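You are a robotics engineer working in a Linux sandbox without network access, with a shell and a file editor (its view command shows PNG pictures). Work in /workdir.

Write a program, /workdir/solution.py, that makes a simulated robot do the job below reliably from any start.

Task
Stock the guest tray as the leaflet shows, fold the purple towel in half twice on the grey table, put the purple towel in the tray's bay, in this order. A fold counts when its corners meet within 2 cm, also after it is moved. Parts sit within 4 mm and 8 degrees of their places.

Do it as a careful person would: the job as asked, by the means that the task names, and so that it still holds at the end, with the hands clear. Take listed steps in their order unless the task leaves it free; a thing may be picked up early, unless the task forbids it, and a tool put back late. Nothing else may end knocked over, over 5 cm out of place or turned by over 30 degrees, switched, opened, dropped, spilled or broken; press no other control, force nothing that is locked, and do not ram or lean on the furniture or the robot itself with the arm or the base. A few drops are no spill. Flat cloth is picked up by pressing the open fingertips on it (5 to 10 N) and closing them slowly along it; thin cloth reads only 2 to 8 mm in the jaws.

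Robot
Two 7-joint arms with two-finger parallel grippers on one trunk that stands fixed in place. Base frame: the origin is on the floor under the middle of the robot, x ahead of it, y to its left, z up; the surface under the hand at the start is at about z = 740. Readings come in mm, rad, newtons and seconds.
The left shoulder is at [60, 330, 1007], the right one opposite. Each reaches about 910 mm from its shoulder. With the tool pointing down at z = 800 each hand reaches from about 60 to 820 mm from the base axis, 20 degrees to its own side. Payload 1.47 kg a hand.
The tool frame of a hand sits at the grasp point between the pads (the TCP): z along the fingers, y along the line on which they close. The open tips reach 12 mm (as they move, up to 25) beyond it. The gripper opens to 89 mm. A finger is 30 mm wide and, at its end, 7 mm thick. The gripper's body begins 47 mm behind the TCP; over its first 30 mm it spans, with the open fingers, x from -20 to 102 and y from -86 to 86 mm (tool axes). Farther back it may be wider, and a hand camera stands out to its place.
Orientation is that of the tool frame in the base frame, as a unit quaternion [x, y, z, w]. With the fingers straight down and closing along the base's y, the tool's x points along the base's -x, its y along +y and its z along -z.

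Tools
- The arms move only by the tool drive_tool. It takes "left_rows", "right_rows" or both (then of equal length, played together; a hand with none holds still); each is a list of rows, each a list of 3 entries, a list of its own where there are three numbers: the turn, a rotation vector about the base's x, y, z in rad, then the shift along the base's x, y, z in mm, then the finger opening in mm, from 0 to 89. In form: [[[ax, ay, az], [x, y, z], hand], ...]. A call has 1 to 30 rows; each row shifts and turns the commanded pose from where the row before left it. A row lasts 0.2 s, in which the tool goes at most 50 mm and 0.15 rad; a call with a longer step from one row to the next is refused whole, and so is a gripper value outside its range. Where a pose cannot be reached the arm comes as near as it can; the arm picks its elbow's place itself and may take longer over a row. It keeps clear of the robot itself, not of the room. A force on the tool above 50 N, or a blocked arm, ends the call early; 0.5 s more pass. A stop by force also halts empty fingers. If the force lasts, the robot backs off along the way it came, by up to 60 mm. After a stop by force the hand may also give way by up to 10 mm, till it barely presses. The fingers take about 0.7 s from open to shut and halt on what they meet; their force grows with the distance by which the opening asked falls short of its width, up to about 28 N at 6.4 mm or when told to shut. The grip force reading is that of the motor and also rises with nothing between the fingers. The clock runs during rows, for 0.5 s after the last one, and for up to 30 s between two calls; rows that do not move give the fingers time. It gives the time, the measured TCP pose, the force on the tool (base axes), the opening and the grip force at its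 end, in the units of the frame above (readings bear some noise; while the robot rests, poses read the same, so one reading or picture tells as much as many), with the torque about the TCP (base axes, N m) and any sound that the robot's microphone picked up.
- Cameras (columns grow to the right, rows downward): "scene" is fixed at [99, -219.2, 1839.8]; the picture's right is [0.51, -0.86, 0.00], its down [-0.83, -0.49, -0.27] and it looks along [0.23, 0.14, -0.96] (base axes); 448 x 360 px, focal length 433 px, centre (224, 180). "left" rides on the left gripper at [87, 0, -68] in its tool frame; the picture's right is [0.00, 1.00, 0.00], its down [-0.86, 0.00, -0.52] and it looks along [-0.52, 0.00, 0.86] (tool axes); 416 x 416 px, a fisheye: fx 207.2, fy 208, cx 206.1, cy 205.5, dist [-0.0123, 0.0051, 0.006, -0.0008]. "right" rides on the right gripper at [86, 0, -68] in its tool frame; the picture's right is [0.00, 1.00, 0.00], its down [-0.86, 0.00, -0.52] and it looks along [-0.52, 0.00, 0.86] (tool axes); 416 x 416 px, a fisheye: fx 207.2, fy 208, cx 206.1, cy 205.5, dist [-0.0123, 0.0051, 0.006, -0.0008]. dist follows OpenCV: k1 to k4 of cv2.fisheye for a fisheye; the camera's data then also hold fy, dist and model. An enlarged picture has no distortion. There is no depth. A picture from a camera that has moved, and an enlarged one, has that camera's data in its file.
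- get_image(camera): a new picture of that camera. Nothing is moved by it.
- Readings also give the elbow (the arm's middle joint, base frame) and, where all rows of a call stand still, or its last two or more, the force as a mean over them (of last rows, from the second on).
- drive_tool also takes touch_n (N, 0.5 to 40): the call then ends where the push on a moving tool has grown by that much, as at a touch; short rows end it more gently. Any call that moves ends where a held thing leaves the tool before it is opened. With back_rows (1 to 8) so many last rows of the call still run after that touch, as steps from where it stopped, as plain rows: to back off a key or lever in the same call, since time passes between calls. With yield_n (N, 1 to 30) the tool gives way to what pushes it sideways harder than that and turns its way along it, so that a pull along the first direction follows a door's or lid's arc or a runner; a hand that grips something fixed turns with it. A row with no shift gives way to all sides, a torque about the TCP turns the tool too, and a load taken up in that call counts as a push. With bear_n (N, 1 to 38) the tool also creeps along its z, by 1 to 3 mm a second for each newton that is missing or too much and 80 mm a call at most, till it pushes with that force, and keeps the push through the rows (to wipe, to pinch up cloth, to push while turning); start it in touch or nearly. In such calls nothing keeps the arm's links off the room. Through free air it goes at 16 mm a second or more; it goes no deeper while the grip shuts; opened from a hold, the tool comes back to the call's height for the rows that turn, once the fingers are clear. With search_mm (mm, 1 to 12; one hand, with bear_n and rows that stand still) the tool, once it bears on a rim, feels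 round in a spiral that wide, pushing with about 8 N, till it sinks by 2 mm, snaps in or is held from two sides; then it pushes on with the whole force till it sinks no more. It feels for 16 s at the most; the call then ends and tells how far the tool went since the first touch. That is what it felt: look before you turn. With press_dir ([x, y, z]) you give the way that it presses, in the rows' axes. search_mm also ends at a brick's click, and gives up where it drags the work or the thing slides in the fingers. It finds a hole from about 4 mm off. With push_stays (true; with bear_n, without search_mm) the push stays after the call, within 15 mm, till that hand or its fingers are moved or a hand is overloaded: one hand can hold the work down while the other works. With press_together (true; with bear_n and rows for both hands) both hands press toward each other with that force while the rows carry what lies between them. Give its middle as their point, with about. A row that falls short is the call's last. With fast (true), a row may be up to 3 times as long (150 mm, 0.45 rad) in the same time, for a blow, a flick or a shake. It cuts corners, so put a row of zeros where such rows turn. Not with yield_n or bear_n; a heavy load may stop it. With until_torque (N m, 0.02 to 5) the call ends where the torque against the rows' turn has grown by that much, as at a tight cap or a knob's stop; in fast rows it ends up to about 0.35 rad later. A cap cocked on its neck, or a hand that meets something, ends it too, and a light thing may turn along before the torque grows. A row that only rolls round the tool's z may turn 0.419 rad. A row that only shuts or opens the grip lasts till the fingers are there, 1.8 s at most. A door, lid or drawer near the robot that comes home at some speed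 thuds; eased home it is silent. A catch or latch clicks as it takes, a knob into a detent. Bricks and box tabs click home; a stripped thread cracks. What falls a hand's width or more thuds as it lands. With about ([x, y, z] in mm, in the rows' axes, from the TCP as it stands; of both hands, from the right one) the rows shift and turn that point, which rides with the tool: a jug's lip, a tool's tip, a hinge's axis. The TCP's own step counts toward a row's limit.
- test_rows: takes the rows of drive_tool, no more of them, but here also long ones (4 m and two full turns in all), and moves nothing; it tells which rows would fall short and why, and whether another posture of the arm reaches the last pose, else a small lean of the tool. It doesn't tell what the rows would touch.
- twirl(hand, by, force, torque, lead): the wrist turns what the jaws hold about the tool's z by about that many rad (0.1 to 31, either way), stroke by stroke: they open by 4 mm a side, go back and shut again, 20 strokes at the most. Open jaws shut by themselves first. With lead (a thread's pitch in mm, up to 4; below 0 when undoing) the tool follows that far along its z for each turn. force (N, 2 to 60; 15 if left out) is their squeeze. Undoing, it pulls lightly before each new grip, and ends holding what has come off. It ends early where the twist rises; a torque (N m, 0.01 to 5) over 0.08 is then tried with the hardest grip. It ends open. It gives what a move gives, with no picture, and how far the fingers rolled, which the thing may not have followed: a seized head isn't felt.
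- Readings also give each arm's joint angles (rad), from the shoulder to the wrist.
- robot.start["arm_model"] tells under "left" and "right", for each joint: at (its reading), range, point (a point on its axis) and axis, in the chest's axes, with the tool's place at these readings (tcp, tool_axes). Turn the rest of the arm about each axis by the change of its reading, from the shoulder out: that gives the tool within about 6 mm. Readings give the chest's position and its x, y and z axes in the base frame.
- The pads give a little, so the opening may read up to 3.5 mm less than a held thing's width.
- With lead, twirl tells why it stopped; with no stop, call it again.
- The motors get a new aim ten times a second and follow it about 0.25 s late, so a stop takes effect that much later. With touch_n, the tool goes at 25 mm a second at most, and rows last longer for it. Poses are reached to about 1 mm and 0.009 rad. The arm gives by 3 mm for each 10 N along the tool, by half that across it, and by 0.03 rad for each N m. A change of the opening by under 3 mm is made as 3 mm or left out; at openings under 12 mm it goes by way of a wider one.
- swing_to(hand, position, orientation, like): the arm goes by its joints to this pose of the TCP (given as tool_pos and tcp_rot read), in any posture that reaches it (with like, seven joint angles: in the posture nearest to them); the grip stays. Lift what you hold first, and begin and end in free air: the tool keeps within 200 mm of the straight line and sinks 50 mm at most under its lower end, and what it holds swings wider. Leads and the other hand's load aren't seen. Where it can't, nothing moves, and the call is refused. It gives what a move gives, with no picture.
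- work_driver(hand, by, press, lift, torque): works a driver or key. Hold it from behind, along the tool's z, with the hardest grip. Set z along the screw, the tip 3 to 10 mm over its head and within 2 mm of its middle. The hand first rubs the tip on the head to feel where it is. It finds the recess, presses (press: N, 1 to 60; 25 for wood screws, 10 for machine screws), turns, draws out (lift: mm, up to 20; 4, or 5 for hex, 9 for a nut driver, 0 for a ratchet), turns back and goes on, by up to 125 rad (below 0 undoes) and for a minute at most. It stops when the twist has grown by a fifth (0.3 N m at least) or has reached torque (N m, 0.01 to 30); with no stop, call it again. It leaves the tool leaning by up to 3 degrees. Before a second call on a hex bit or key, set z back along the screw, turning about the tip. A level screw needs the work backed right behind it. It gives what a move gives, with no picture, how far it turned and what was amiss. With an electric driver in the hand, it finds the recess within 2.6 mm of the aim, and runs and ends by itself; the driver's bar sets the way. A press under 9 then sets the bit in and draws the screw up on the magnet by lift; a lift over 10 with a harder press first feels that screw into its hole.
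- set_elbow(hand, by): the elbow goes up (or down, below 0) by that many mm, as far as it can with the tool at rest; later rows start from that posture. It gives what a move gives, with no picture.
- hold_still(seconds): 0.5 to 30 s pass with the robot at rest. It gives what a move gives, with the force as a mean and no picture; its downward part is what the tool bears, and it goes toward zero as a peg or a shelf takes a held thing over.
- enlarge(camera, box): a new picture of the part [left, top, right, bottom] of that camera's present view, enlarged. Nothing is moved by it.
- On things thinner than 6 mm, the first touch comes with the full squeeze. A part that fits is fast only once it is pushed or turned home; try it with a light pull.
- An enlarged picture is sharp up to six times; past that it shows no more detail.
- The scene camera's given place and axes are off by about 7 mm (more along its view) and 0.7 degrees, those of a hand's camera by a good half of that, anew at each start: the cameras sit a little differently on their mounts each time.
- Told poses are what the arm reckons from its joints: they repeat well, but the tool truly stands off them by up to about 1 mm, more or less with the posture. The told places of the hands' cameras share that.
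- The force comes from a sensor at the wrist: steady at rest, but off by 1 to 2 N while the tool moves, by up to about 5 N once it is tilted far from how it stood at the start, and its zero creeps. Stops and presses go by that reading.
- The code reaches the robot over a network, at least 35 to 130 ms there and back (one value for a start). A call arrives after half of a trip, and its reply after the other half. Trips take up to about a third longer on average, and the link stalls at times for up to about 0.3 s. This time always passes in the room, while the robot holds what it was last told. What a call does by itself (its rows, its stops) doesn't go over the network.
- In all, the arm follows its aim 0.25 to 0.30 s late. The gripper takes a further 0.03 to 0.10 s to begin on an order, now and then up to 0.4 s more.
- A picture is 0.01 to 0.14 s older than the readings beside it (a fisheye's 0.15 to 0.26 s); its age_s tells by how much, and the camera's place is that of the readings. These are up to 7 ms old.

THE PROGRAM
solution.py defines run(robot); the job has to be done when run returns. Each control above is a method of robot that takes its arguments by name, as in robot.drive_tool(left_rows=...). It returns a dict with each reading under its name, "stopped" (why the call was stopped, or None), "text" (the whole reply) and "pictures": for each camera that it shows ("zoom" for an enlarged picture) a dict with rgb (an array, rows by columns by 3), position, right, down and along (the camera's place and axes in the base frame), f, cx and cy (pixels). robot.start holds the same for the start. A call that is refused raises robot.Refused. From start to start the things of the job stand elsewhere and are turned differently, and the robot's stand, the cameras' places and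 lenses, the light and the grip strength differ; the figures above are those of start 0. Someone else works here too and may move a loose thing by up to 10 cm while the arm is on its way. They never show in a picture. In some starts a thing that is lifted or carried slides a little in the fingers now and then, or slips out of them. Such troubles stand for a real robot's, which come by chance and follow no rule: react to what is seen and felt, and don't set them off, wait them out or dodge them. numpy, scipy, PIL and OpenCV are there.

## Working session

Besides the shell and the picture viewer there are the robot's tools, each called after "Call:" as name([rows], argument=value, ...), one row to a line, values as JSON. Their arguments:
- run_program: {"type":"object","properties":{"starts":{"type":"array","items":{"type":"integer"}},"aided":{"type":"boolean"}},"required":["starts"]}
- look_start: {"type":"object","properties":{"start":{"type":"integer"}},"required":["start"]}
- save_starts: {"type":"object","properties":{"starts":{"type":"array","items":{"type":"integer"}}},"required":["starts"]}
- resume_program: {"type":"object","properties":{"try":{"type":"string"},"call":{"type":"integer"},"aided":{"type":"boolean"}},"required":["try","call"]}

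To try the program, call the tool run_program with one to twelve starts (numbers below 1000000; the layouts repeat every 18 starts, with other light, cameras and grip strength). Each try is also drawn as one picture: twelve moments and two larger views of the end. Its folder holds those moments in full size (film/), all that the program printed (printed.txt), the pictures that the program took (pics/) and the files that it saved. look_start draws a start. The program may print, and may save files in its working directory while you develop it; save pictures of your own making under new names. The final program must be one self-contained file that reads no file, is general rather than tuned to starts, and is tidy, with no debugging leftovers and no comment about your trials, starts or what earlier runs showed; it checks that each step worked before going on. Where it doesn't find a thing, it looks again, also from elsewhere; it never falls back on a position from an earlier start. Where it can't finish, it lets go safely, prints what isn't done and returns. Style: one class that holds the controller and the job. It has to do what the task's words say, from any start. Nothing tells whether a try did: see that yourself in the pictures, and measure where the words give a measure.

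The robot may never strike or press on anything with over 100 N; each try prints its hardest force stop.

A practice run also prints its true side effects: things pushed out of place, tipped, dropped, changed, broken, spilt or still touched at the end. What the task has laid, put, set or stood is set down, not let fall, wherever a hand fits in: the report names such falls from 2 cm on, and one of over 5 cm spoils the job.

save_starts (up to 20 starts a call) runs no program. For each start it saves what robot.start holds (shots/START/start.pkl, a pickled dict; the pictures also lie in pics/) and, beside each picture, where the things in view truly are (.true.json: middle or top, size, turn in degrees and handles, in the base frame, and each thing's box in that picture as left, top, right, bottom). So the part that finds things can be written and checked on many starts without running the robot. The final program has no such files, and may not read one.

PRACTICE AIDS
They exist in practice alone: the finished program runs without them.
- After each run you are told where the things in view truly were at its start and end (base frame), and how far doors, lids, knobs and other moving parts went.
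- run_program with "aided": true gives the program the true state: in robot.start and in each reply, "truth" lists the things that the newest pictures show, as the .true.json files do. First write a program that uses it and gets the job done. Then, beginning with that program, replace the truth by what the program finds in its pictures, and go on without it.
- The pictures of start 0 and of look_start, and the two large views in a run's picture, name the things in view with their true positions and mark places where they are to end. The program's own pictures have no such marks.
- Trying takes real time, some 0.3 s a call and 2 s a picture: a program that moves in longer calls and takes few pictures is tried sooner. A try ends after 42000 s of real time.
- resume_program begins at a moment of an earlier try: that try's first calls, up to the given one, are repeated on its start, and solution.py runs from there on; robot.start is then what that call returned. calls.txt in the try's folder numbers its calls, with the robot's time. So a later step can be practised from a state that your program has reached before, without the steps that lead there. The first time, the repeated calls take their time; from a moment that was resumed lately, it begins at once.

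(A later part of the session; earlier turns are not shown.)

Call:
run_program(starts=[0,1,2,3,4,5,6,7,8,9,10,11], aided=true)

```text
start 0: the program ran to its end; ended at 562 s after 299 calls; force stops 0; side effects: none; picture: runs/027_start0/film.png
truly, at the start (base frame, mm): bamboo guest tray middle [435.0, -358.0, 752.0], turned 82.0 degrees; white soap dish middle [317.0, 407.0, 758.0], turned -135.0 degrees; bamboo soap rack middle [438.0, 376.0, 753.0], turned -111.0 degrees; orange guest soap middle [297.0, 317.0, 762.0], turned -6.0 degrees; blue tooth mug middle [398.0, 227.0, 790.0], turned -92.0 degrees; green guest bottle middle [308.0, 241.0, 790.0], turned -2.0 degrees; pink guest bottle middle [328.0, 195.0, 790.0], turned 175.0 degrees; yellow guest bottle middle [390.0, 157.0, 790.0], turned -2.0 degrees; purple towel middle [426.0, 20.0, 743.0], its own corners [[256.0, 148.0, 754.0], [248.0, -98.0, 743.0], [592.0, -106.0, 743.0], [603.0, 136.0, 744.0]], 100% lying open; grey table top [645.0, -20.0, 740.0], turned -90.0 degrees; tray's bay top [428.0, -412.0, 747.0], turned 82.0 degrees; guest tray leaflet middle [712.0, -111.0, 873.0], turned -90.0 degrees; toiletries board middle [355.0, 289.0, 744.0], turned -92.0 degrees
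truly, at the end (base frame, mm): bamboo guest tray middle [435.0, -358.0, 752.0], turned 82.0 degrees; white soap dish middle [532.0, -282.0, 768.0], turned 82.0 degrees; bamboo soap rack middle [531.0, -282.0, 767.0], turned -97.0 degrees; orange guest soap middle [530.0, -284.0, 785.0], turned -99.0 degrees; blue tooth mug middle [453.0, -272.0, 788.0], turned -144.0 degrees; green guest bottle middle [382.0, -297.0, 788.0], turned -66.0 degrees; pink guest bottle middle [346.0, -257.0, 788.0], turned 133.0 degrees; yellow guest bottle middle [391.0, -228.0, 788.0], turned -39.0 degrees; purple towel middle [426.0, 19.0, 743.0], its own corners [[256.0, 148.0, 754.0], [248.0, -98.0, 743.0], [592.0, -106.0, 743.0], [603.0, 135.0, 744.0]], 100% lying open; grey table top [645.0, -20.0, 740.0], turned -90.0 degrees; tray's bay top [428.0, -412.0, 747.0], turned 82.0 degrees; toiletries board middle [355.0, 289.0, 744.0], turned -92.0 degrees
Not done: stock the tray, fold the towel, put the towel in the bay (out of place: soap).

start 1: the program ran to its end; ended at 242 s after 110 calls; force stops 0; side effects: none; picture: runs/027_start1/film.png
truly, at the start (base frame, mm): bamboo guest tray middle [473.0, -526.0, 752.0], turned 17.0 degrees; white soap dish middle [354.0, 349.0, 758.0], turned 50.0 degrees; bamboo soap rack middle [444.0, 246.0, 753.0], turned -93.0 degrees; orange guest soap middle [375.0, 219.0, 762.0], turned -3.0 degrees; blue tooth mug middle [401.0, 135.0, 790.0], turned -139.0 degrees; green guest bottle middle [319.0, 114.0, 790.0], turned 174.0 degrees; pink guest bottle middle [359.0, 66.0, 790.0], turned 172.0 degrees; yellow guest bottle middle [480.0, 401.0, 754.0], turned -3.0 degrees; purple towel middle [492.0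, -101.0, 743.0], its own corners [[322.0, 28.0, 743.0], [315.0, -220.0, 743.0], [658.0, -226.0, 743.0], [666.0, 15.0, 756.0]], 100% lying open; grey table top [695.0, -120.0, 740.0], turned -90.0 degrees; tray's bay top [421.0, -542.0, 747.0], turned 17.0 degrees; toiletries board middle [395.0, 214.0, 744.0], turned -93.0 degrees; guest tray leaflet middle [760.0, -170.0, 873.0], turned -90.0 degrees
truly, at the end (base frame, mm): bamboo guest tray middle [468.0, -518.0, 752.0], turned 17.0 degrees; white soap dish middle [575.0, -574.0, 768.0], turned 18.0 degrees; bamboo soap rack middle [541.0, -547.0, 779.0], turned 136.0 degrees; orange guest soap middle [375.0, 219.0, 762.0], turned -3.0 degrees; blue tooth mug middle [401.0, 135.0, 790.0], turned -139.0 degrees; green guest bottle middle [319.0, 114.0, 790.0], turned 174.0 degrees; pink guest bottle middle [359.0, 66.0, 790.0], turned 172.0 degrees; yellow guest bottle middle [480.0, 401.0, 754.0], turned -3.0 degrees; purple towel middle [492.0, -101.0, 743.0], its own corners [[322.0, 28.0, 743.0], [315.0, -220.0, 743.0], [658.0, -226.0, 743.0], [666.0, 15.0, 756.0]], 100% lying open; grey table top [695.0, -120.0, 740.0], turned -90.0 degrees; tray's bay top [415.0, -534.0, 747.0], turned 17.0 degrees; toiletries board middle [395.0, 214.0, 744.0], turned -93.0 degrees
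Not done: stock the tray, fold the towel, put the towel in the bay (the rack is not to be seen).

start 2: the program ran to its end; ended at 765 s after 411 calls; force stops 0; side effects: none; picture: runs/027_start2/film.png
truly, at the start (base frame, mm): bamboo guest tray middle [414.0, -373.0, 752.0], turned 180.0 degrees; white soap dish middle [302.0, 369.0, 758.0], turned 134.0 degrees; bamboo soap rack middle [401.0, 270.0, 753.0], turned -91.0 degrees; orange guest soap middle [308.0, 262.0, 762.0], turned -1.0 degrees; blue tooth mug middle [412.0, 176.0, 790.0], turned -144.0 degrees; green guest bottle middle [282.0, 205.0, 790.0], turned -107.0 degrees; pink guest bottle middle [285.0, 107.0, 790.0], turned 176.0 degrees; yellow guest bottle middle [333.0, 108.0, 790.0], turned 13.0 degrees; purple towel middle [410.0, -89.0, 743.0], its own corners [[235.0, 36.0, 743.0], [236.0, -212.0, 743.0], [579.0, -209.0, 743.0], [584.0, 32.0, 744.0]], 100% lying open; grey table top [645.0, -70.0, 740.0], turned -90.0 degrees; tray's bay top [468.0, -374.0, 747.0], turned 180.0 degrees; toiletries board middle [353.0, 236.0, 744.0], turned -91.0 degrees; guest tray leaflet middle [712.0, -99.0, 873.0], turned -90.0 degrees
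truly, at the end (base frame, mm): bamboo guest tray middle [406.0, -383.0, 752.0], turned 179.0 degrees; white soap dish middle [320.0, -296.0, 768.0], turned -1.0 degrees; bamboo soap rack middle [319.0, -296.0, 767.0], turned 179.0 degrees; orange guest soap middle [321.0, -295.0, 785.0], turned -1.0 degrees; blue tooth mug middle [319.0, -376.0, 788.0], turned 151.0 degrees; green guest bottle middle [353.0, -445.0, 788.0], turned 173.0 degrees; pink guest bottle middle [318.0, -484.0, 788.0], turned 91.0 degrees; yellow guest bottle middle [282.0, -444.0, 788.0], turned -71.0 degrees; purple towel middle [470.0, -376.0, 765.0], its own corners [[495.0, -294.0, 750.0], [521.0, -304.0, 768.0], [518.0, -290.0, 754.0], [504.0, -297.0, 753.0]], 25% lying open; grey table top [645.0, -70.0, 740.0], turned -90.0 degrees; tray's bay top [460.0, -383.0, 747.0], turned 179.0 degrees; toiletries board middle [353.0, 236.0, 744.0], turned -91.0 degrees
Not done: put the towel in the bay (out of place: soap).

start 3: the program ran to its end; ended at 610 s after 313 calls; force stops 0; side effects: none; picture: runs/027_start3/film.png
truly, at the start (base frame, mm): bamboo guest tray middle [410.0, -400.0, 752.0], turned 61.0 degrees; white soap dish middle [412.0, 488.0, 758.0], turned 86.0 degrees; bamboo soap rack middle [403.0, 376.0, 753.0], turned -84.0 degrees; orange guest soap middle [320.0, 336.0, 762.0], turned 154.0 degrees; blue tooth mug middle [410.0, 281.0, 790.0], turned -84.0 degrees; green guest bottle middle [295.0, 434.0, 790.0], turned 158.0 degrees; pink guest bottle middle [343.0, 239.0, 790.0], turned 56.0 degrees; yellow guest bottle middle [440.0, 211.0, 790.0], turned -11.0 degrees; purple towel middle [443.0, 58.0, 744.0], its own corners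 [[267.0, 177.0, 751.0], [273.0, -70.0, 743.0], [614.0, -57.0, 752.0], [612.0, 184.0, 750.0]], 100% lying open; grey table top [645.0, 30.0, 740.0], turned -90.0 degrees; tray's bay top [383.0, -447.0, 747.0], turned 61.0 degrees; toiletries board middle [359.0, 336.0, 744.0], turned -84.0 degrees; guest tray leaflet middle [710.0, -20.0, 873.0], turned -90.0 degrees
truly, at the end (base frame, mm): bamboo guest tray middle [410.0, -400.0, 752.0], turned 61.0 degrees; white soap dish middle [527.0, -364.0, 768.0], turned 61.0 degrees; bamboo soap rack middle [526.0, -364.0, 767.0], turned 61.0 degrees; orange guest soap middle [525.0, -363.0, 785.0], turned 61.0 degrees; blue tooth mug middle [458.0, -326.0, 788.0], turned -81.0 degrees; green guest bottle middle [381.0, -323.0, 788.0], turned 57.0 degrees; pink guest bottle middle [364.0, -273.0, 788.0], turned -3.0 degrees; yellow guest bottle middle [416.0, -262.0, 788.0], turned -61.0 degrees; purple towel middle [391.0, -462.0, 766.0], its own corners [[404.0, -552.0, 762.0], [428.0, -529.0, 773.0], [422.0, -545.0, 761.0], [415.0, -540.0, 756.0]], 22% lying open; grey table top [645.0, 30.0, 740.0], turned -90.0 degrees; tray's bay top [383.0, -447.0, 747.0], turned 61.0 degrees; toiletries board middle [359.0, 336.0, 744.0], turned -84.0 degrees

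start 4: the program ran to its end; ended at 483 s after 291 calls; force stops 0; side effects: none; picture: runs/027_start4/film.png
truly, at the start (base frame, mm): bamboo guest tray middle [454.0, -364.0, 752.0], turned -94.0 degrees; white soap dish middle [285.0, 385.0, 758.0], turned 141.0 degrees; bamboo soap rack middle [441.0, 402.0, 753.0], turned 159.0 degrees; orange guest soap middle [314.0, 290.0, 762.0], turned 82.0 degrees; blue tooth mug middle [434.0, 211.0, 790.0], turned -103.0 degrees; green guest bottle middle [271.0, 225.0, 790.0], turned 128.0 degrees; pink guest bottle middle [351.0, 210.0, 763.0], turned -14.0 degrees; yellow guest bottle middle [439.0, 99.0, 786.0], turned 3.0 degrees; purple towel middle [409.0, 6.0, 744.0], its own corners [[270.0, 164.0, 753.0], [216.0, -76.0, 743.0], [547.0, -149.0, 743.0], [596.0, 85.0, 744.0]], 99% lying open; grey table top [645.0, -70.0, 740.0], turned -90.0 degrees; tray's bay top [458.0, -309.0, 747.0], turned -94.0 degrees; guest tray leaflet middle [710.0, -120.0, 873.0], turned -90.0 degrees; toiletries board middle [353.0, 278.0, 744.0], turned -91.0 degrees
truly, at the end (base frame, mm): bamboo guest tray middle [454.0, -364.0, 752.0], turned -94.0 degrees; white soap dish middle [361.0, -444.0, 768.0], turned -94.0 degrees; bamboo soap rack middle [361.0, -445.0, 767.0], turned -95.0 degrees; orange guest soap middle [314.0, 290.0, 762.0], turned 82.0 degrees; blue tooth mug middle [434.0, 211.0, 790.0], turned -103.0 degrees; green guest bottle middle [271.0, 225.0, 790.0], turned 128.0 degrees; pink guest bottle middle [351.0, 210.0, 763.0], turned -14.0 degrees; yellow guest bottle middle [510.0, 136.0, 781.0], turned -39.0 degrees; purple towel middle [408.0, 6.0, 744.0], its own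 corners [[268.0, 164.0, 753.0], [215.0, -77.0, 742.0], [547.0, -149.0, 743.0], [596.0, 85.0, 744.0]], 99% lying open; grey table top [645.0, -70.0, 740.0], turned -90.0 degrees; tray's bay top [458.0, -309.0, 747.0], turned -94.0 degrees; toiletries board middle [354.0, 278.0, 744.0], turned -91.0 degrees
Not done: stock the tray, fold the towel, put the towel in the bay (the rack is not in its place: stopped in row 4 (right hand): the held thing left the tool; the commanded pose is now the measured one).

start 5: the program ran to its end; ended at 535 s after 310 calls; force stops 0; side effects: none; picture: runs/027_start5/film.png
truly, at the start (base frame, mm): bamboo guest tray middle [490.0, -386.0, 752.0], turned -174.0 degrees; white soap dish middle [343.0, 423.0, 758.0], turned -40.0 degrees; bamboo soap rack middle [352.0, 227.0, 753.0], turned 136.0 degrees; orange guest soap middle [305.0, 338.0, 760.0], turned -6.0 degrees; blue tooth mug middle [482.0, 390.0, 790.0], turned 20.0 degrees; green guest bottle middle [389.0, 330.0, 790.0], turned 67.0 degrees; pink guest bottle middle [470.0, 508.0, 754.0], turned 180.0 degrees; yellow guest bottle middle [367.0, 98.0, 758.0], turned -179.0 degrees; purple towel middle [500.0, -7.0, 744.0], its own corners [[326.0, 116.0, 743.0], [327.0, -131.0, 743.0], [666.0, -126.0, 756.0], [667.0, 115.0, 759.0]], 100% lying open; grey table top [695.0, -20.0, 740.0], turned -90.0 degrees; tray's bay top [544.0, -380.0, 747.0], turned -174.0 degrees; toiletries board middle [400.0, 310.0, 744.0], turned -90.0 degrees; guest tray leaflet middle [760.0, -70.0, 873.0], turned -90.0 degrees
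truly, at the end (base frame, mm): bamboo guest tray middle [501.0, -390.0, 752.0], turned -180.0 degrees; white soap dish middle [411.0, -305.0, 768.0], turned 180.0 degrees; bamboo soap rack middle [410.0, -307.0, 767.0], turned 0.0 degrees; orange guest soap middle [305.0, 338.0, 760.0], turned -6.0 degrees; blue tooth mug middle [482.0, 390.0, 790.0], turned 20.0 degrees; green guest bottle middle [389.0, 330.0, 790.0], turned 67.0 degrees; pink guest bottle middle [470.0, 508.0, 754.0], turned 180.0 degrees; yellow guest bottle middle [390.0, 195.0, 790.0], turned -136.0 degrees; purple towel middle [500.0, -7.0, 744.0], its own corners [[326.0, 116.0, 743.0], [327.0, -131.0, 743.0], [666.0, -126.0, 756.0], [667.0, 115.0, 759.0]], 100% lying open; grey table top [695.0, -20.0, 740.0], turned -90.0 degrees; tray's bay top [555.0, -390.0, 747.0], turned -180.0 degrees; toiletries board middle [400.0, 310.0, 744.0], turned -90.0 degrees
Not done: stock the tray, fold the towel, put the towel in the bay (the rack is not in its place: stopped in row 3 (left hand): the held thing left the tool; the commanded pose is now the measured one).

start 6: the program ran to its end; ended at 265 s after 128 calls; force stops 0; side effects: none; picture: runs/027_start6/film.png
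truly, at the start (base frame, mm): bamboo guest tray middle [457.0, -470.0, 752.0], turned -85.0 degrees; white soap dish middle [419.0, 293.0, 758.0], turned -161.0 degrees; bamboo soap rack middle [309.0, 304.0, 750.0], turned -78.0 degrees; orange guest soap middle [355.0, 185.0, 762.0], turned 0.0 degrees; blue tooth mug middle [463.0, 112.0, 790.0], turned -104.0 degrees; green guest bottle middle [346.0, 83.0, 790.0], turned -167.0 degrees; pink guest bottle middle [371.0, 11.0, 790.0], turned -77.0 degrees; yellow guest bottle middle [430.0, -54.0, 758.0], turned 0.0 degrees; purple towel middle [466.0, -153.0, 743.0], its own corners [[302.0, -15.0, 743.0], [283.0, -262.0, 743.0], [625.0, -286.0, 743.0], [649.0, -46.0, 744.0]], 100% lying open; grey table top [695.0, -170.0, 740.0], turned -90.0 degrees; tray's bay top [453.0, -415.0, 747.0], turned -85.0 degrees; toiletries board middle [400.0, 160.0, 744.0], turned -90.0 degrees
truly, at the end (base frame, mm): bamboo guest tray middle [455.0, -469.0, 752.0], turned -86.0 degrees; white soap dish middle [375.0, -564.0, 768.0], turned 94.0 degrees; bamboo soap rack middle [309.0, 304.0, 750.0], turned -78.0 degrees; orange guest soap middle [355.0, 185.0, 762.0], turned 0.0 degrees; blue tooth mug middle [463.0, 112.0, 790.0], turned -104.0 degrees; green guest bottle middle [346.0, 83.0, 790.0], turned -167.0 degrees; pink guest bottle middle [371.0, 11.0, 790.0], turned -77.0 degrees; yellow guest bottle middle [430.0, -54.0, 758.0], turned 0.0 degrees; purple towel middle [466.0, -153.0, 743.0], its own corners [[302.0, -15.0, 743.0], [283.0, -262.0, 743.0], [625.0, -286.0, 743.0], [649.0, -46.0, 744.0]], 100% lying open; grey table top [695.0, -170.0, 740.0], turned -90.0 degrees; tray's bay top [451.0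, -415.0, 747.0], turned -86.0 degrees; toiletries board middle [400.0, 160.0, 744.0], turned -90.0 degrees
Not done: stock the tray, fold the towel, put the towel in the bay (the dish is not in its place: the dish is not between the fingers).

start 7: the program ran to its end; ended at 992 s after 511 calls; force stops 0; side effects: none; picture: runs/027_start7/film.png
truly, at the start (base frame, mm): bamboo guest tray middle [421.0, -399.0, 752.0], turned 83.0 degrees; white soap dish middle [412.0, 462.0, 757.0], turned 143.0 degrees; bamboo soap rack middle [432.0, 352.0, 753.0], turned 112.0 degrees; orange guest soap middle [315.0, 331.0, 762.0], turned 0.0 degrees; blue tooth mug middle [406.0, 247.0, 790.0], turned -90.0 degrees; green guest bottle middle [255.0, 388.0, 781.0], turned 140.0 degrees; pink guest bottle middle [334.0, 211.0, 790.0], turned 12.0 degrees; yellow guest bottle middle [399.0, 89.0, 758.0], turned -175.0 degrees; purple towel middle [406.0, 30.0, 744.0], its own corners [[262.0, 184.0, 751.0], [212.0, -58.0, 742.0], [550.0, -120.0, 743.0], [599.0, 117.0, 744.0]], 100% lying open; grey table top [645.0, -20.0, 740.0], turned -90.0 degrees; tray's bay top [414.0, -453.0, 747.0], turned 83.0 degrees; guest tray leaflet middle [710.0, -70.0, 873.0], turned -90.0 degrees; toiletries board middle [360.0, 306.0, 744.0], turned -90.0 degrees
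truly, at the end (base frame, mm): bamboo guest tray middle [421.0, -399.0, 752.0], turned 83.0 degrees; white soap dish middle [516.0, -322.0, 768.0], turned 84.0 degrees; bamboo soap rack middle [514.0, -322.0, 767.0], turned 85.0 degrees; orange guest soap middle [514.0, -321.0, 785.0], turned -96.0 degrees; blue tooth mug middle [437.0, -312.0, 788.0], turned -148.0 degrees; green guest bottle middle [365.0, -340.0, 788.0], turned 57.0 degrees; pink guest bottle middle [329.0, -300.0, 788.0], turned -44.0 degrees; yellow guest bottle middle [373.0, -270.0, 788.0], turned 150.0 degrees; purple towel middle [405.0, 21.0, 743.0], its own corners [[242.0, 154.0, 743.0], [232.0, -91.0, 743.0], [560.0, -112.0, 743.0], [581.0, 129.0, 744.0]], 98% lying open; grey table top [645.0, -20.0, 740.0], turned -90.0 degrees; tray's bay top [414.0, -453.0, 747.0], turned 83.0 degrees; toiletries board middle [360.0, 306.0, 744.0], turned -90.0 degrees
Not done: fold the towel, put the towel in the bay (the towel is not folded: it does not lie right).

start 8: the program ran to its end; ended at 575 s after 316 calls; force stops 0; side effects: none; picture: runs/027_start8/film.png
truly, at the start (base frame, mm): bamboo guest tray middle [472.0, -346.0, 752.0], turned 112.0 degrees; white soap dish middle [387.0, 452.0, 758.0], turned -107.0 degrees; bamboo soap rack middle [448.0, 345.0, 753.0], turned -90.0 degrees; orange guest soap middle [307.0, 332.0, 760.0], turned -1.0 degrees; blue tooth mug middle [445.0, 250.0, 790.0], turned -90.0 degrees; green guest bottle middle [531.0, 173.0, 754.0], turned 92.0 degrees; pink guest bottle middle [362.0, 268.0, 790.0], turned -133.0 degrees; yellow guest bottle middle [440.0, 180.0, 790.0], turned 0.0 degrees; purple towel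 middle [499.0, -6.0, 744.0], its own corners [[326.0, 119.0, 743.0], [325.0, -129.0, 743.0], [665.0, -127.0, 754.0], [668.0, 114.0, 760.0]], 100% lying open; grey table top [695.0, -20.0, 740.0], turned -90.0 degrees; tray's bay top [492.0, -397.0, 747.0], turned 112.0 degrees; toiletries board middle [400.0, 310.0, 744.0], turned -90.0 degrees; guest tray leaflet middle [760.0, -70.0, 873.0], turned -90.0 degrees
truly, at the end (base frame, mm): bamboo guest tray middle [472.0, -346.0, 752.0], turned 112.0 degrees; white soap dish middle [518.0, -234.0, 768.0], turned 112.0 degrees; bamboo soap rack middle [519.0, -232.0, 767.0], turned 112.0 degrees; orange guest soap middle [516.0, -233.0, 785.0], turned -68.0 degrees; blue tooth mug middle [443.0, -263.0, 788.0], turned -93.0 degrees; green guest bottle middle [394.0, -321.0, 788.0], turned 153.0 degrees; pink guest bottle middle [344.0, -304.0, 788.0], turned 162.0 degrees; yellow guest bottle middle [367.0, -256.0, 788.0], turned -40.0 degrees; purple towel middle [507.0, -397.0, 763.0], its own corners [[598.0, -407.0, 750.0], [582.0, -412.0, 771.0], [605.0, -404.0, 761.0], [604.0, -421.0, 754.0]], 25% lying open; grey table top [695.0, -20.0, 740.0], turned -90.0 degrees; tray's bay top [492.0, -397.0, 747.0], turned 112.0 degrees; toiletries board middle [400.0, 310.0, 744.0], turned -90.0 degrees

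start 9: the program ran to its end; ended at 295 s after 177 calls; force stops 0; side effects: none; picture: runs/027_start9/film.png
truly, at the start (base frame, mm): bamboo guest tray middle [474.0, -427.0, 752.0], turned -167.0 degrees; white soap dish middle [362.0, 419.0, 756.0], turned -152.0 degrees; bamboo soap rack middle [448.0, 295.0, 753.0], turned -90.0 degrees; orange guest soap middle [324.0, 279.0, 762.0], turned -144.0 degrees; blue tooth mug middle [445.0, 200.0, 790.0], turned -90.0 degrees; green guest bottle middle [412.0, 34.0, 758.0], turned -178.0 degrees; pink guest bottle middle [526.0, 362.0, 754.0], turned -90.0 degrees; yellow guest bottle middle [460.0, 116.0, 795.0], turned 76.0 degrees; purple towel middle [474.0, 0.0, 744.0], its own corners [[321.0, 145.0, 753.0], [286.0, -99.0, 743.0], [625.0, -142.0, 743.0], [659.0, 97.0, 744.0]], 100% lying open; grey table top [695.0, -70.0, 740.0], turned -90.0 degrees; tray's bay top [527.0, -415.0, 747.0], turned -167.0 degrees; guest tray leaflet middle [760.0, -120.0, 873.0], turned -90.0 degrees; toiletries board middle [400.0, 260.0, 744.0], turned -90.0 degrees
truly, at the end (base frame, mm): bamboo guest tray middle [474.0, -427.0, 752.0], turned -167.0 degrees; white soap dish middle [381.0, 490.0, 749.0], turned -154.0 degrees; bamboo soap rack middle [509.0, -44.0, 750.0], turned -165.0 degrees; orange guest soap middle [346.0, -150.0, 753.0], turned 165.0 degrees; blue tooth mug middle [407.0, 226.0, 790.0], turned -92.0 degrees; green guest bottle middle [411.0, 34.0, 758.0], turned -178.0 degrees; pink guest bottle middle [345.0, 136.0, 795.0], turned 158.0 degrees; yellow guest bottle middle [460.0, 116.0, 795.0], turned 76.0 degrees; purple towel middle [474.0, -1.0, 744.0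], its own corners [[321.0, 145.0, 752.0], [286.0, -99.0, 743.0], [626.0, -144.0, 743.0], [659.0, 97.0, 744.0]], 100% lying open; grey table top [695.0, -70.0, 740.0], turned -90.0 degrees; tray's bay top [527.0, -415.0, 747.0], turned -167.0 degrees; toiletries board middle [400.0, 260.0, 744.0], turned -90.0 degrees
Not done: stock the tray, fold the towel, put the towel in the bay (the dish is not in its place: the dish is gone).

start 10: the program ran to its end; ended at 658 s after 337 calls; force stops 0; side effects: none; picture: runs/027_start10/film.png
truly, at the start (base frame, mm): bamboo guest tray middle [416.0, -436.0, 752.0], turned 75.0 degrees; white soap dish middle [344.0, 412.0, 758.0], turned -80.0 degrees; bamboo soap rack middle [437.0, 260.0, 750.0], turned -82.0 degrees; orange guest soap middle [324.0, 309.0, 762.0], turned -34.0 degrees; blue tooth mug middle [384.0, 145.0, 790.0], turned -79.0 degrees; green guest bottle middle [327.0, 207.0, 790.0], turned 3.0 degrees; pink guest bottle middle [409.0, 363.0, 790.0], turned -84.0 degrees; yellow guest bottle middle [288.0, 143.0, 790.0], turned 59.0 degrees; purple towel middle [436.0, -33.0, 744.0], its own corners [[269.0, 100.0, 743.0], [257.0, -147.0, 743.0], [598.0, -162.0, 749.0], [613.0, 79.0, 756.0]], 100% lying open; grey table top [645.0, -70.0, 740.0], turned -90.0 degrees; tray's bay top [402.0, -489.0, 747.0], turned 75.0 degrees; guest tray leaflet middle [695.0, -173.0, 873.0], turned -90.0 degrees; toiletries board middle [350.0, 260.0, 744.0], turned -90.0 degrees
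truly, at the end (base frame, mm): bamboo guest tray middle [412.0, -444.0, 752.0], turned 75.0 degrees; white soap dish middle [517.0, -383.0, 768.0], turned -105.0 degrees; bamboo soap rack middle [518.0, -381.0, 767.0], turned -105.0 degrees; orange guest soap middle [519.0, -381.0, 785.0], turned -104.0 degrees; blue tooth mug middle [440.0, -362.0, 788.0], turned -139.0 degrees; green guest bottle middle [367.0, -378.0, 788.0], turned -107.0 degrees; pink guest bottle middle [337.0, -333.0, 788.0], turned -90.0 degrees; yellow guest bottle middle [385.0, -308.0, 788.0], turned 0.0 degrees; purple towel middle [411.0, -511.0, 767.0], its own corners [[437.0, -592.0, 759.0], [460.0, -563.0, 769.0], [468.0, -577.0, 760.0], [463.0, -579.0, 754.0]], 20% lying open; grey table top [645.0, -70.0, 740.0], turned -90.0 degrees; tray's bay top [398.0, -497.0, 747.0], turned 75.0 degrees; toiletries board middle [350.0, 260.0, 744.0], turned -90.0 degrees

start 11: the program ran to its end; ended at 598 s after 312 calls; force stops 0; side effects: none; picture: runs/027_start11/film.png
truly, at the start (base frame, mm): bamboo guest tray middle [435.0, -423.0, 752.0], turned 92.0 degrees; white soap dish middle [287.0, 382.0, 758.0], turned -88.0 degrees; bamboo soap rack middle [407.0, 295.0, 753.0], turned -86.0 degrees; orange guest soap middle [314.0, 279.0, 762.0], turned 4.0 degrees; blue tooth mug middle [409.0, 200.0, 790.0], turned -86.0 degrees; green guest bottle middle [235.0, 162.0, 754.0], turned -81.0 degrees; pink guest bottle middle [345.0, 157.0, 790.0], turned 177.0 degrees; yellow guest bottle middle [435.0, 383.0, 790.0], turned -37.0 degrees; purple towel middle [452.0, -45.0, 744.0], its own corners [[276.0, 76.0, 743.0], [282.0, -172.0, 743.0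], [618.0, -161.0, 760.0], [618.0, 80.0, 760.0]], 100% lying open; grey table top [645.0, -70.0, 740.0], turned -90.0 degrees; tray's bay top [437.0, -478.0, 747.0], turned 92.0 degrees; toiletries board middle [361.0, 257.0, 744.0], turned -86.0 degrees; guest tray leaflet middle [710.0, -120.0, 873.0], turned -90.0 degrees
truly, at the end (base frame, mm): bamboo guest tray middle [435.0, -423.0, 752.0], turned 92.0 degrees; white soap dish middle [517.0, -333.0, 768.0], turned 92.0 degrees; bamboo soap rack middle [518.0, -334.0, 767.0], turned -88.0 degrees; orange guest soap middle [517.0, -334.0, 785.0], turned -88.0 degrees; blue tooth mug middle [438.0, -335.0, 788.0], turned -151.0 degrees; green guest bottle middle [371.0, -373.0, 788.0], turned -111.0 degrees; pink guest bottle middle [330.0, -340.0, 788.0], turned 123.0 degrees; yellow guest bottle middle [369.0, -301.0, 788.0], turned -108.0 degrees; purple towel middle [450.0, -483.0, 769.0], its own corners [[516.0, -524.0, 750.0], [516.0, -528.0, 772.0], [529.0, -536.0, 756.0], [515.0, -526.0, 755.0]], 22% lying open; grey table top [645.0, -70.0, 740.0], turned -90.0 degrees; tray's bay top [437.0, -478.0, 747.0], turned 92.0 degrees; toiletries board middle [361.0, 257.0, 744.0], turned -86.0 degrees
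```

```bash
cd /workdir && for s in 0 1; do echo "=========== $s"; tail -n +14 runs/027_start$s/out.txt | grep -vE "servo|grip 89|hold change" | cut -c1-150 | sed 's/  */ /g' > /tmp/o$s; done; grep -n -E "inspect|stock|TROUBLE|misfit|search" /tmp/o0 | sed -n 1,75p; echo; sed -n 1,200p /tmp/o1 | tail -n +8 | head -75
```

```text
=========== 0
=========== 1
7:stock dish [t32 c23 cpu29]
19: misfit [342.5 13.8 82.4] False
32: misfit [1.3 0.3 0.4] True
33:stock rack [t125 c60 cpu36]
46: misfit [355. 16.2 67.5] False
58: misfit [0.5 0.7 0.7] True
59:stock soap [t194 c99 cpu43]
72: misfit [0.9 1.4 2.4] True
73:stock yellow [t222 c117 cpu45]
86: misfit [0.4 1.7 0.9] True
87:stock pink [t253 c135 cpu50]
100: misfit [0.6 1.5 0.8] True
101:stock green [t284 c152 cpu54]
114: misfit [1.8 2. 0.4] True
115:stock mug [t316 c170 cpu58]
128: search mug right [t349 c188 cpu63]
142: misfit [0.6 0. 1.2] True
143:inspect [t390 c211 cpu69]
145: search soap right [t402 c217 cpu72]
147: inspect soap r0.28 [3. 1. 0.1]
148: inspect yellow r0.75 [0.5 0.1 1. ]
149: inspect pink r0.71 [0.9 0.6 0.5]
150: inspect green r0.71 [1.3 0.5 0.2]
151: inspect mug r0.69 [0.6 0.2 1.8]
152:stock dish [t416 c223 cpu74]
153:stock rack [t416 c223 cpu74]
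154:stock soap [t416 c223 cpu74]
162: search tray right [t432 c234 cpu76]
169: misfit [0.7 1.2 0.6] True
170:stock yellow [t460 c247 cpu80]
171:stock pink [t460 c247 cpu80]
172:stock green [t460 c247 cpu80]
173:stock mug [t460 c247 cpu80]
174:inspect [t460 c247 cpu80]
176: search soap right [t472 c253 cpu82]
178: inspect soap r0.25 [1.7 0.2 2.1]
179: inspect yellow r0.76 [0.2 0.1 0.4]
180: inspect pink r0.70 [1.1 0.1 0.1]
181: inspect green r0.72 [1.4 0.3 0.3]
182: inspect mug r0.70 [0.8 0.4 2.1]
183:stock dish [t484 c259 cpu85]
184:stock rack [t484 c259 cpu85]
185:stock soap [t484 c259 cpu85]
193: search tray right [t500 c270 cpu87]
200: misfit [1.1 2.2 4. ] True
201:stock yellow [t529 c284 cpu90]
202:stock pink [t529 c284 cpu90]
203:stock green [t529 c284 cpu90]
204:stock mug [t529 c284 cpu90]
205:inspect [t529 c284 cpu90]
207: search soap right [t540 c290 cpu93]
209: inspect soap r0.27 [1.8 0.7 1.2]
210: inspect yellow r0.77 [0.7 0. 0.9]
211: inspect pink r0.71 [0.6 0.2 0.6]
212: inspect green r0.72 [1.2 0.3 0.1]
213: inspect mug r0.69 [0.9 0.3 1.9]

 plan dish left [405. -45. 753.] cost 4.0 w56/72 lean/swivel [0. 0.8 0. 0.8]
 pick [t65 c25 cpu30]
 pic13 dish [352.6 349.2 758. ] yaw 50 r0.74 err [-1.4 0.2 0. ] tilt 0/0 yaw 0.4
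 touch False [-0.2 0.6 0.3] [ 7.1 -1.1 1. ] F [0.1, -0.1, 0.2]
 grip 46 -> 55.9 20N [352.6 349.7 779.5] F [0.3, 0.0, 0.8]
 put False [t75 c31 cpu30]
 pic14 dish [404.4 -44.6 767.7] yaw -0 r0.74 err [-0.6 0.4 0.7] tilt 1/0 yaw -0.1
 stop: stopped in row 10 (left hand): the force on the tool changed by as muc
 touch True [ 0.6 -0.6 7.1] [ 3.2 -4.6 -1. ] F [0.8, 0.5, 1.5]
 grip 64 -> 64.5 0N [406. -46.4 779.1] F [0.2, 0.1, 0.1]
 pic15 dish [406.1 -46. 754.5] yaw 0 r0.83 err [-0.9 1. 0.5] tilt 0/0 yaw 0.4
 misfit [564.5 13.5 16.6] False
 plan dish right direct cost 0.2 w56/72 lean/swivel [ 0. -0.7 0. 0.7]
 pick [t96 c43 cpu34]
 pic16 dish [407.1 -45.9 754.1] yaw 0 r0.79 err [0.1 1.1 0.1] tilt 0/0 yaw 0.2
 touch False [ 0.3 -0.7 -0.3] [-1.6 0.2 1.9] F [0.4, -0.1, -0.1]
 grip 46 -> 55.9 20N [407.4 -46.3 775. ] F [0.0, -0.1, 0.0]
 put True [t109 c49 cpu34]
 pic17 dish [ 580.2 -582. 787.6] yaw 17 r0.75 err [ 0.2 1. -0.4] tilt 0/0 yaw 0.1
 pic18 tray [ 473.6 -524.7 740. ] yaw 17 r0.78 err [0.6 1.3] tilt 0/0 yaw 0.1
 stop: stopped in row 7 (right hand): the force on the tool changed by as muc
 touch True [ 0.7 -0.3 5.8] [-0.3 -0.7 0.5] F [-0.4, 0.0, -0.5]
 feel right [t119 c56 cpu34]
 FEEL [-7.5 8.9 -5.6] None clock: 134.1 left_tool_pos: [300.5, 384.9, 1039.6] left_tcp_rot: [0.865, 0.502, 0.001, 0.001] left_ft_force: [0.2, 0.3,
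 grip 64 -> 64.5 0N [ 576.5 -572.9 786.7] F [-0.1, 0.0, 0.0]
 pic19 dish [ 580.6 -578.6 769.4] yaw 16 r0.46 err [ 5.6 -4.6 1.4] tilt 4/0 yaw -2.3
 misfit [3. 1.4 4.5] True
stock rack [t139 c61 cpu35]
 plan rack right direct cost 4.7 w44/60 lean/swivel [0.2 0.5 0.2 0.7]
 pick [t139 c62 cpu37]
 pic20 rack [443.6 246.8 753.5] yaw 87 r0.65 err [-0.4 0.8 0.5] tilt 0/0 yaw -0.2
 touch False [-0.2 1. -1. ] [-4.5 -2.5 -2.3] F [0.0, -0.1, 0.3]
 grip 34 -> 43.9 20N [443.7 252.7 777.7] F [-0.1, -0.1, 0.3]
 put True [t156 c68 cpu38]
 pic21 rack [ 582.6 -580.5 799.7] yaw 18 r0.57 err [ 0.6 1.5 -0.3] tilt 0/0 yaw -0.5
 search tray right [t162 c72 cpu38]
 pic25 tray [ 468.1 -516.7 740. ] yaw 17 r0.69 err [0.1 1.3] tilt 0/0 yaw -0.1
 stop: stopped in row 14 (right hand): the held thing left the tool; the comm
 !! TROUBLE RuntimeError('stopped in row 14 (right hand): the held thing left the tool; the commanded pose is now the measured one')
 let_go right [t179 c79 cpu41]
 search rack right [t180 c80 cpu41]
 !! TROUBLE RuntimeError('the rack is not to be seen')
let_go left [t221 c106 cpu54]
let_go right [t236 c108 cpu54]
END t242 calls 110 pics 41 cpu 54 left bulges 446 466
```

```bash
cd /workdir && cat > lg.sh <<'E'
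#!/bin/bash
# lg.sh run start from to : compact log
tail -n +14 runs/$1_start$2/out.txt | grep -vE "servo|grip 89|changed by as muc" | cut -c1-${5:-130} | sed -e 's/  */ /g' -e 's/ cpu[0-9]*//' -e 's/\[ /[/g' | sed -n "$3,$4p"
E
chmod +x lg.sh; grep -n -E "TROUBLE|^stock|search" <(./lg.sh 027 4 1 999) | cut -c1-120; ./lg.sh 027 4 32 125
```

```text
7:stock dish [t31 c23]
36:stock rack [t126 c61]
58: !! TROUBLE RuntimeError('stopped in row 4 (right hand): the held thing left the tool; the commanded pose is now the 
60: search rack right [t190 c94]
172: !! TROUBLE RuntimeError('the rack is not in its place: stopped in row 4 (right hand): the held thing left the tool;
 FEEL [-1.7 1.5 -5.5] stopped in row 2 (right hand): it sank and bears again, or is held from two sides; the commanded pose is
 grip 64 -> 64.4 0N [361.6 -444.7 789.3] F [0.0, -0.2, -0.2]
 pic19 dish [361.5 -445.6 768.9] yaw -94 r0.82 err [0.5 -1.6 0.9] tilt 1/0 yaw -0.0
 misfit [1.3 0.9 1. ] True
stock rack [t126 c61]
 plan rack left [345. 45. 748.5] cost 4.4 w44/60 lean/swivel [0.2 -0.5 0. -0.5]
 pick [t133 c63]
 pic20 rack [442.4 400.9 753.1] yaw 159 r0.69 err [1.4 -1.1 0.1] tilt 13/13 yaw 0.3
 touch False [0.3 0.6 0.5] [-2.5 1.1 -4.5] F [0.2, 0.7, -0.7]
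 grip 34 -> 44.0 21N [447.8 401.4 775.8] F [0.3, 0.7, -1.1]
 put False [t144 c69]
 swing left [t146 c71]
 pic21 rack [344.9 45.9 767.8] yaw 105 r0.64 err [-0.1 -1.1 -0.2] tilt 0/0 yaw 0.4
 hold change [-0.3 0.3 0.6] [0.2 -0.3 -0.2]
 touch True [1.5 -0.6 6.3] [-1.8 -2.5 -3.3] F [1.1, 0.6, 2.2]
 grip 52 -> 51.2 0N [345.8 44.5 771.7] F [0.0, 0.4, 0.1]
 pic22 rack [346.7 44.8 749.3] yaw 105 r0.72 err [0.7 -0.2 -0.7] tilt 1/0 yaw -0.0
 misfit [490.6 17.2 19.1] False
 swing left [t163 c81]
 plan rack right direct cost 0.4 w44/60 lean/swivel [0. 0.9 0. -1.3]
 pick [t169 c84]
 pic23 rack [347.8 44.6 750.7] yaw 105 r0.76 err [1.8 -0.4 0.7] tilt 1/0 yaw -0.1
 touch False [-0.4 -0.8 -0.4] [-6.2 1.4 -6.6] F [0.0, -0.1, 0.1]
 grip 34 -> 44.0 21N [347.2 43.8 773.1] F [0.2, -0.2, -0.1]
 put True [t181 c90]
 stop: stopped in row 4 (right hand): the held thing left the tool; the comma
 !! TROUBLE RuntimeError('stopped in row 4 (right hand): the held thing left the tool; the commanded pose is now the measured one
 let_go right [t189 c93]
 search rack right [t190 c94]
 pic38 rack [610.4 -258.9 752. ] yaw 176 r0.51 err [249.4 186.1 -15. ] tilt 20/0 yaw -89.3
 plan yellow left [510. 135. 781.] cost 4.0 w28/44 lean/swivel [0. 0. 0. 0.1]
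 pick [t244 c122]
 pic39 yellow [440.1 98.3 786.3] yaw 26 r0.70 err [1.1 -0.7 0.3] tilt 2/2 yaw 0.0
 touch False [0.2 -0.1 -0. ] [-4.5 2.3 3.6] F [0.2, 0.3, -0.2]
 grip 18 -> 28.0 18N [440. 97.3 814.1] F [0.4, 0.3, 0.3]
 put False [t256 c128]
 swing left [t258 c130]
 pic40 yellow [508.8 134.6 799.8] yaw 30 r0.68 err [-0.2 -0.4 -1.2] tilt 2/0 yaw 0.0
 hold change [-1.4 0.6 0.8] [0.2 2.3 0.1]
 touch True [0.6 0.3 5.7] [-0.8 1.6 0. ] F [0.4, 0.3, -0.2]
 grip 36 -> 35.6 0N [512.3 134.8 809.4] F [0.0, 0.5, -0.4]
 pic41 yellow [510.4 135.2 780.7] yaw 35 r0.66 err [0.4 -0.8 -0.3] tilt 0/0 yaw 0.0
 misfit [626.9 7.3 0.4] False
 plan yellow left [510. 135. 781.] cost 4.0 w28/44 lean/swivel [0. 0.1 0. 0.1]
 pick [t271 c141]
 swing left [t276 c142]
 pic42 yellow [510.5 135.1 781. ] yaw 36 r0.69 err [0.5 -0.9 0. ] tilt 0/0 yaw 0.0
 touch False [0. 0.3 -0.8] [-4.2 -1.5 -1. ] F [0.1, -0.1, -0.3]
 grip 18 -> 27.6 19N [510.2 135.6 808.8] F [-0.1, 0.0, -0.2]
 put False [t287 c149]
 swing left [t289 c151]
 pic43 yellow [508.3 134.7 797.1] yaw 30 r0.63 err [-0.7 -0.3 -0.9] tilt 2/0 yaw 0.0
 hold change [-1.2 0.4 4. ] [0.4 1.9 -0. ]
 touch True [0.6 0.2 5.5] [-1.2 0.3 -1.9] F [0.0, 0.2, -0.1]
 grip 36 -> 35.6 0N [512.6 135.3 812.3] F [0.2, 0.4, -0.1]
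 pic44 yellow [510.6 134.6 780.6] yaw 35 r0.67 err [0.6 -1.4 -0.4] tilt 0/0 yaw 0.0
 misfit [626.4 7.4 0.4] False
 plan yellow left [510. 135. 781.] cost 4.0 w28/44 lean/swivel [0. 0.1 0. 0.1]
 pick [t301 c161]
 swing left [t306 c162]
 pic45 yellow [510.8 134.5 781. ] yaw 37 r0.65 err [0.8 -1.5 0. ] tilt 0/0 yaw 0.0
 touch False [-0.2 0.7 -0.7] [-2. 0.3 -1. ] F [0.2, 0.0, -0.1]
 grip 18 -> 28.0 18N [510.6 135.2 808.6] F [0.1, 0.0, 0.5]
 put False [t316 c169]
 swing left [t317 c171]
 pic46 yellow [508.5 135.3 800.3] yaw 30 r0.68 err [-0.5 -0.7 -1.7] tilt 2/0 yaw 0.0
 hold change [-1.6 0.7 1.2] [0.4 2.1 0. ]
 touch True [0.7 0.3 4.9] [-0.8 4.9 -0.3] F [0.4, 0.3, 0.0]
 grip 36 -> 35.6 0N [513.6 135.3 809.1] F [0.6, 0.0, -0.2]
 pic47 yellow [510.8 135.3 780.8] yaw 34 r0.67 err [0.8 -0.7 -0.2] tilt 0/0 yaw 0.0
 misfit [627.1 7.2 0.5] False
 plan yellow left [510. 135. 781.] cost 4.0 w28/44 lean/swivel [0. 0.1 0. 0.1]
 pick [t331 c182]
 swing left [t336 c183]
 pic48 yellow [510.9 135. 781. ] yaw 36 r0.66 err [0.9 -1. 0. ] tilt 0/0 yaw 0.0
 touch False [0.7 0.8 -0.9] [2.2 1.7 1.2] F [0.3, 0.6, -0.2]
 grip 18 -> 28.0 20N [511.6 135.8 808.5] F [0.5, 0.3, 0.2]
 put False [t346 c190]
 swing left [t347 c192]
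 pic49 yellow [507.2 136.3 800.1] yaw 30 r0.69 err [-0.8 -0.7 -0.9] tilt 2/0 yaw 0.0
 hold change [-2.5 0.6 0.1] [0. 2.3 0.1]
 touch True [0.4 -0.6 5.5] [-2.7 -3.7 0.1] F [0.5, 0.3, 0.2]
 grip 36 -> 35.6 0N [514. 133.9 808.6] F [0.2, 0.2, -0.1]
 pic50 yellow [510.7 134.2 780.8] yaw 36 r0.65 err [0.7 -0.8 -0.2] tilt 0/0 yaw 0.0
 misfit [626. 7.2 0.4] False
 plan yellow left [510. 135. 781.] cost 4.0 w28/44 lean/swivel [0. 0.1 0. 0.1]
 pick [t360 c202]
 swing left [t364 c203]
 pic51 yellow [511.1 134.4 781. ] yaw 36 r0.65 err [1.1 -0.6 0. ] tilt 0/0 yaw 0.0
 touch False [-0.1 0.3 -0.1] [-0. 0. -1.] F [0.1, 0.3, -0.3]
 grip 18 -> 28.0 19N [511. 134.7 809. ] F [0.3, 0.4, -0.1]
 put False [t374 c210]
 swing left [t376 c212]
 pic52 yellow [508. 135.1 799.9] yaw 30 r0.67 err [-1. -0.9 -1.1] tilt 2/0 yaw 0.0
```

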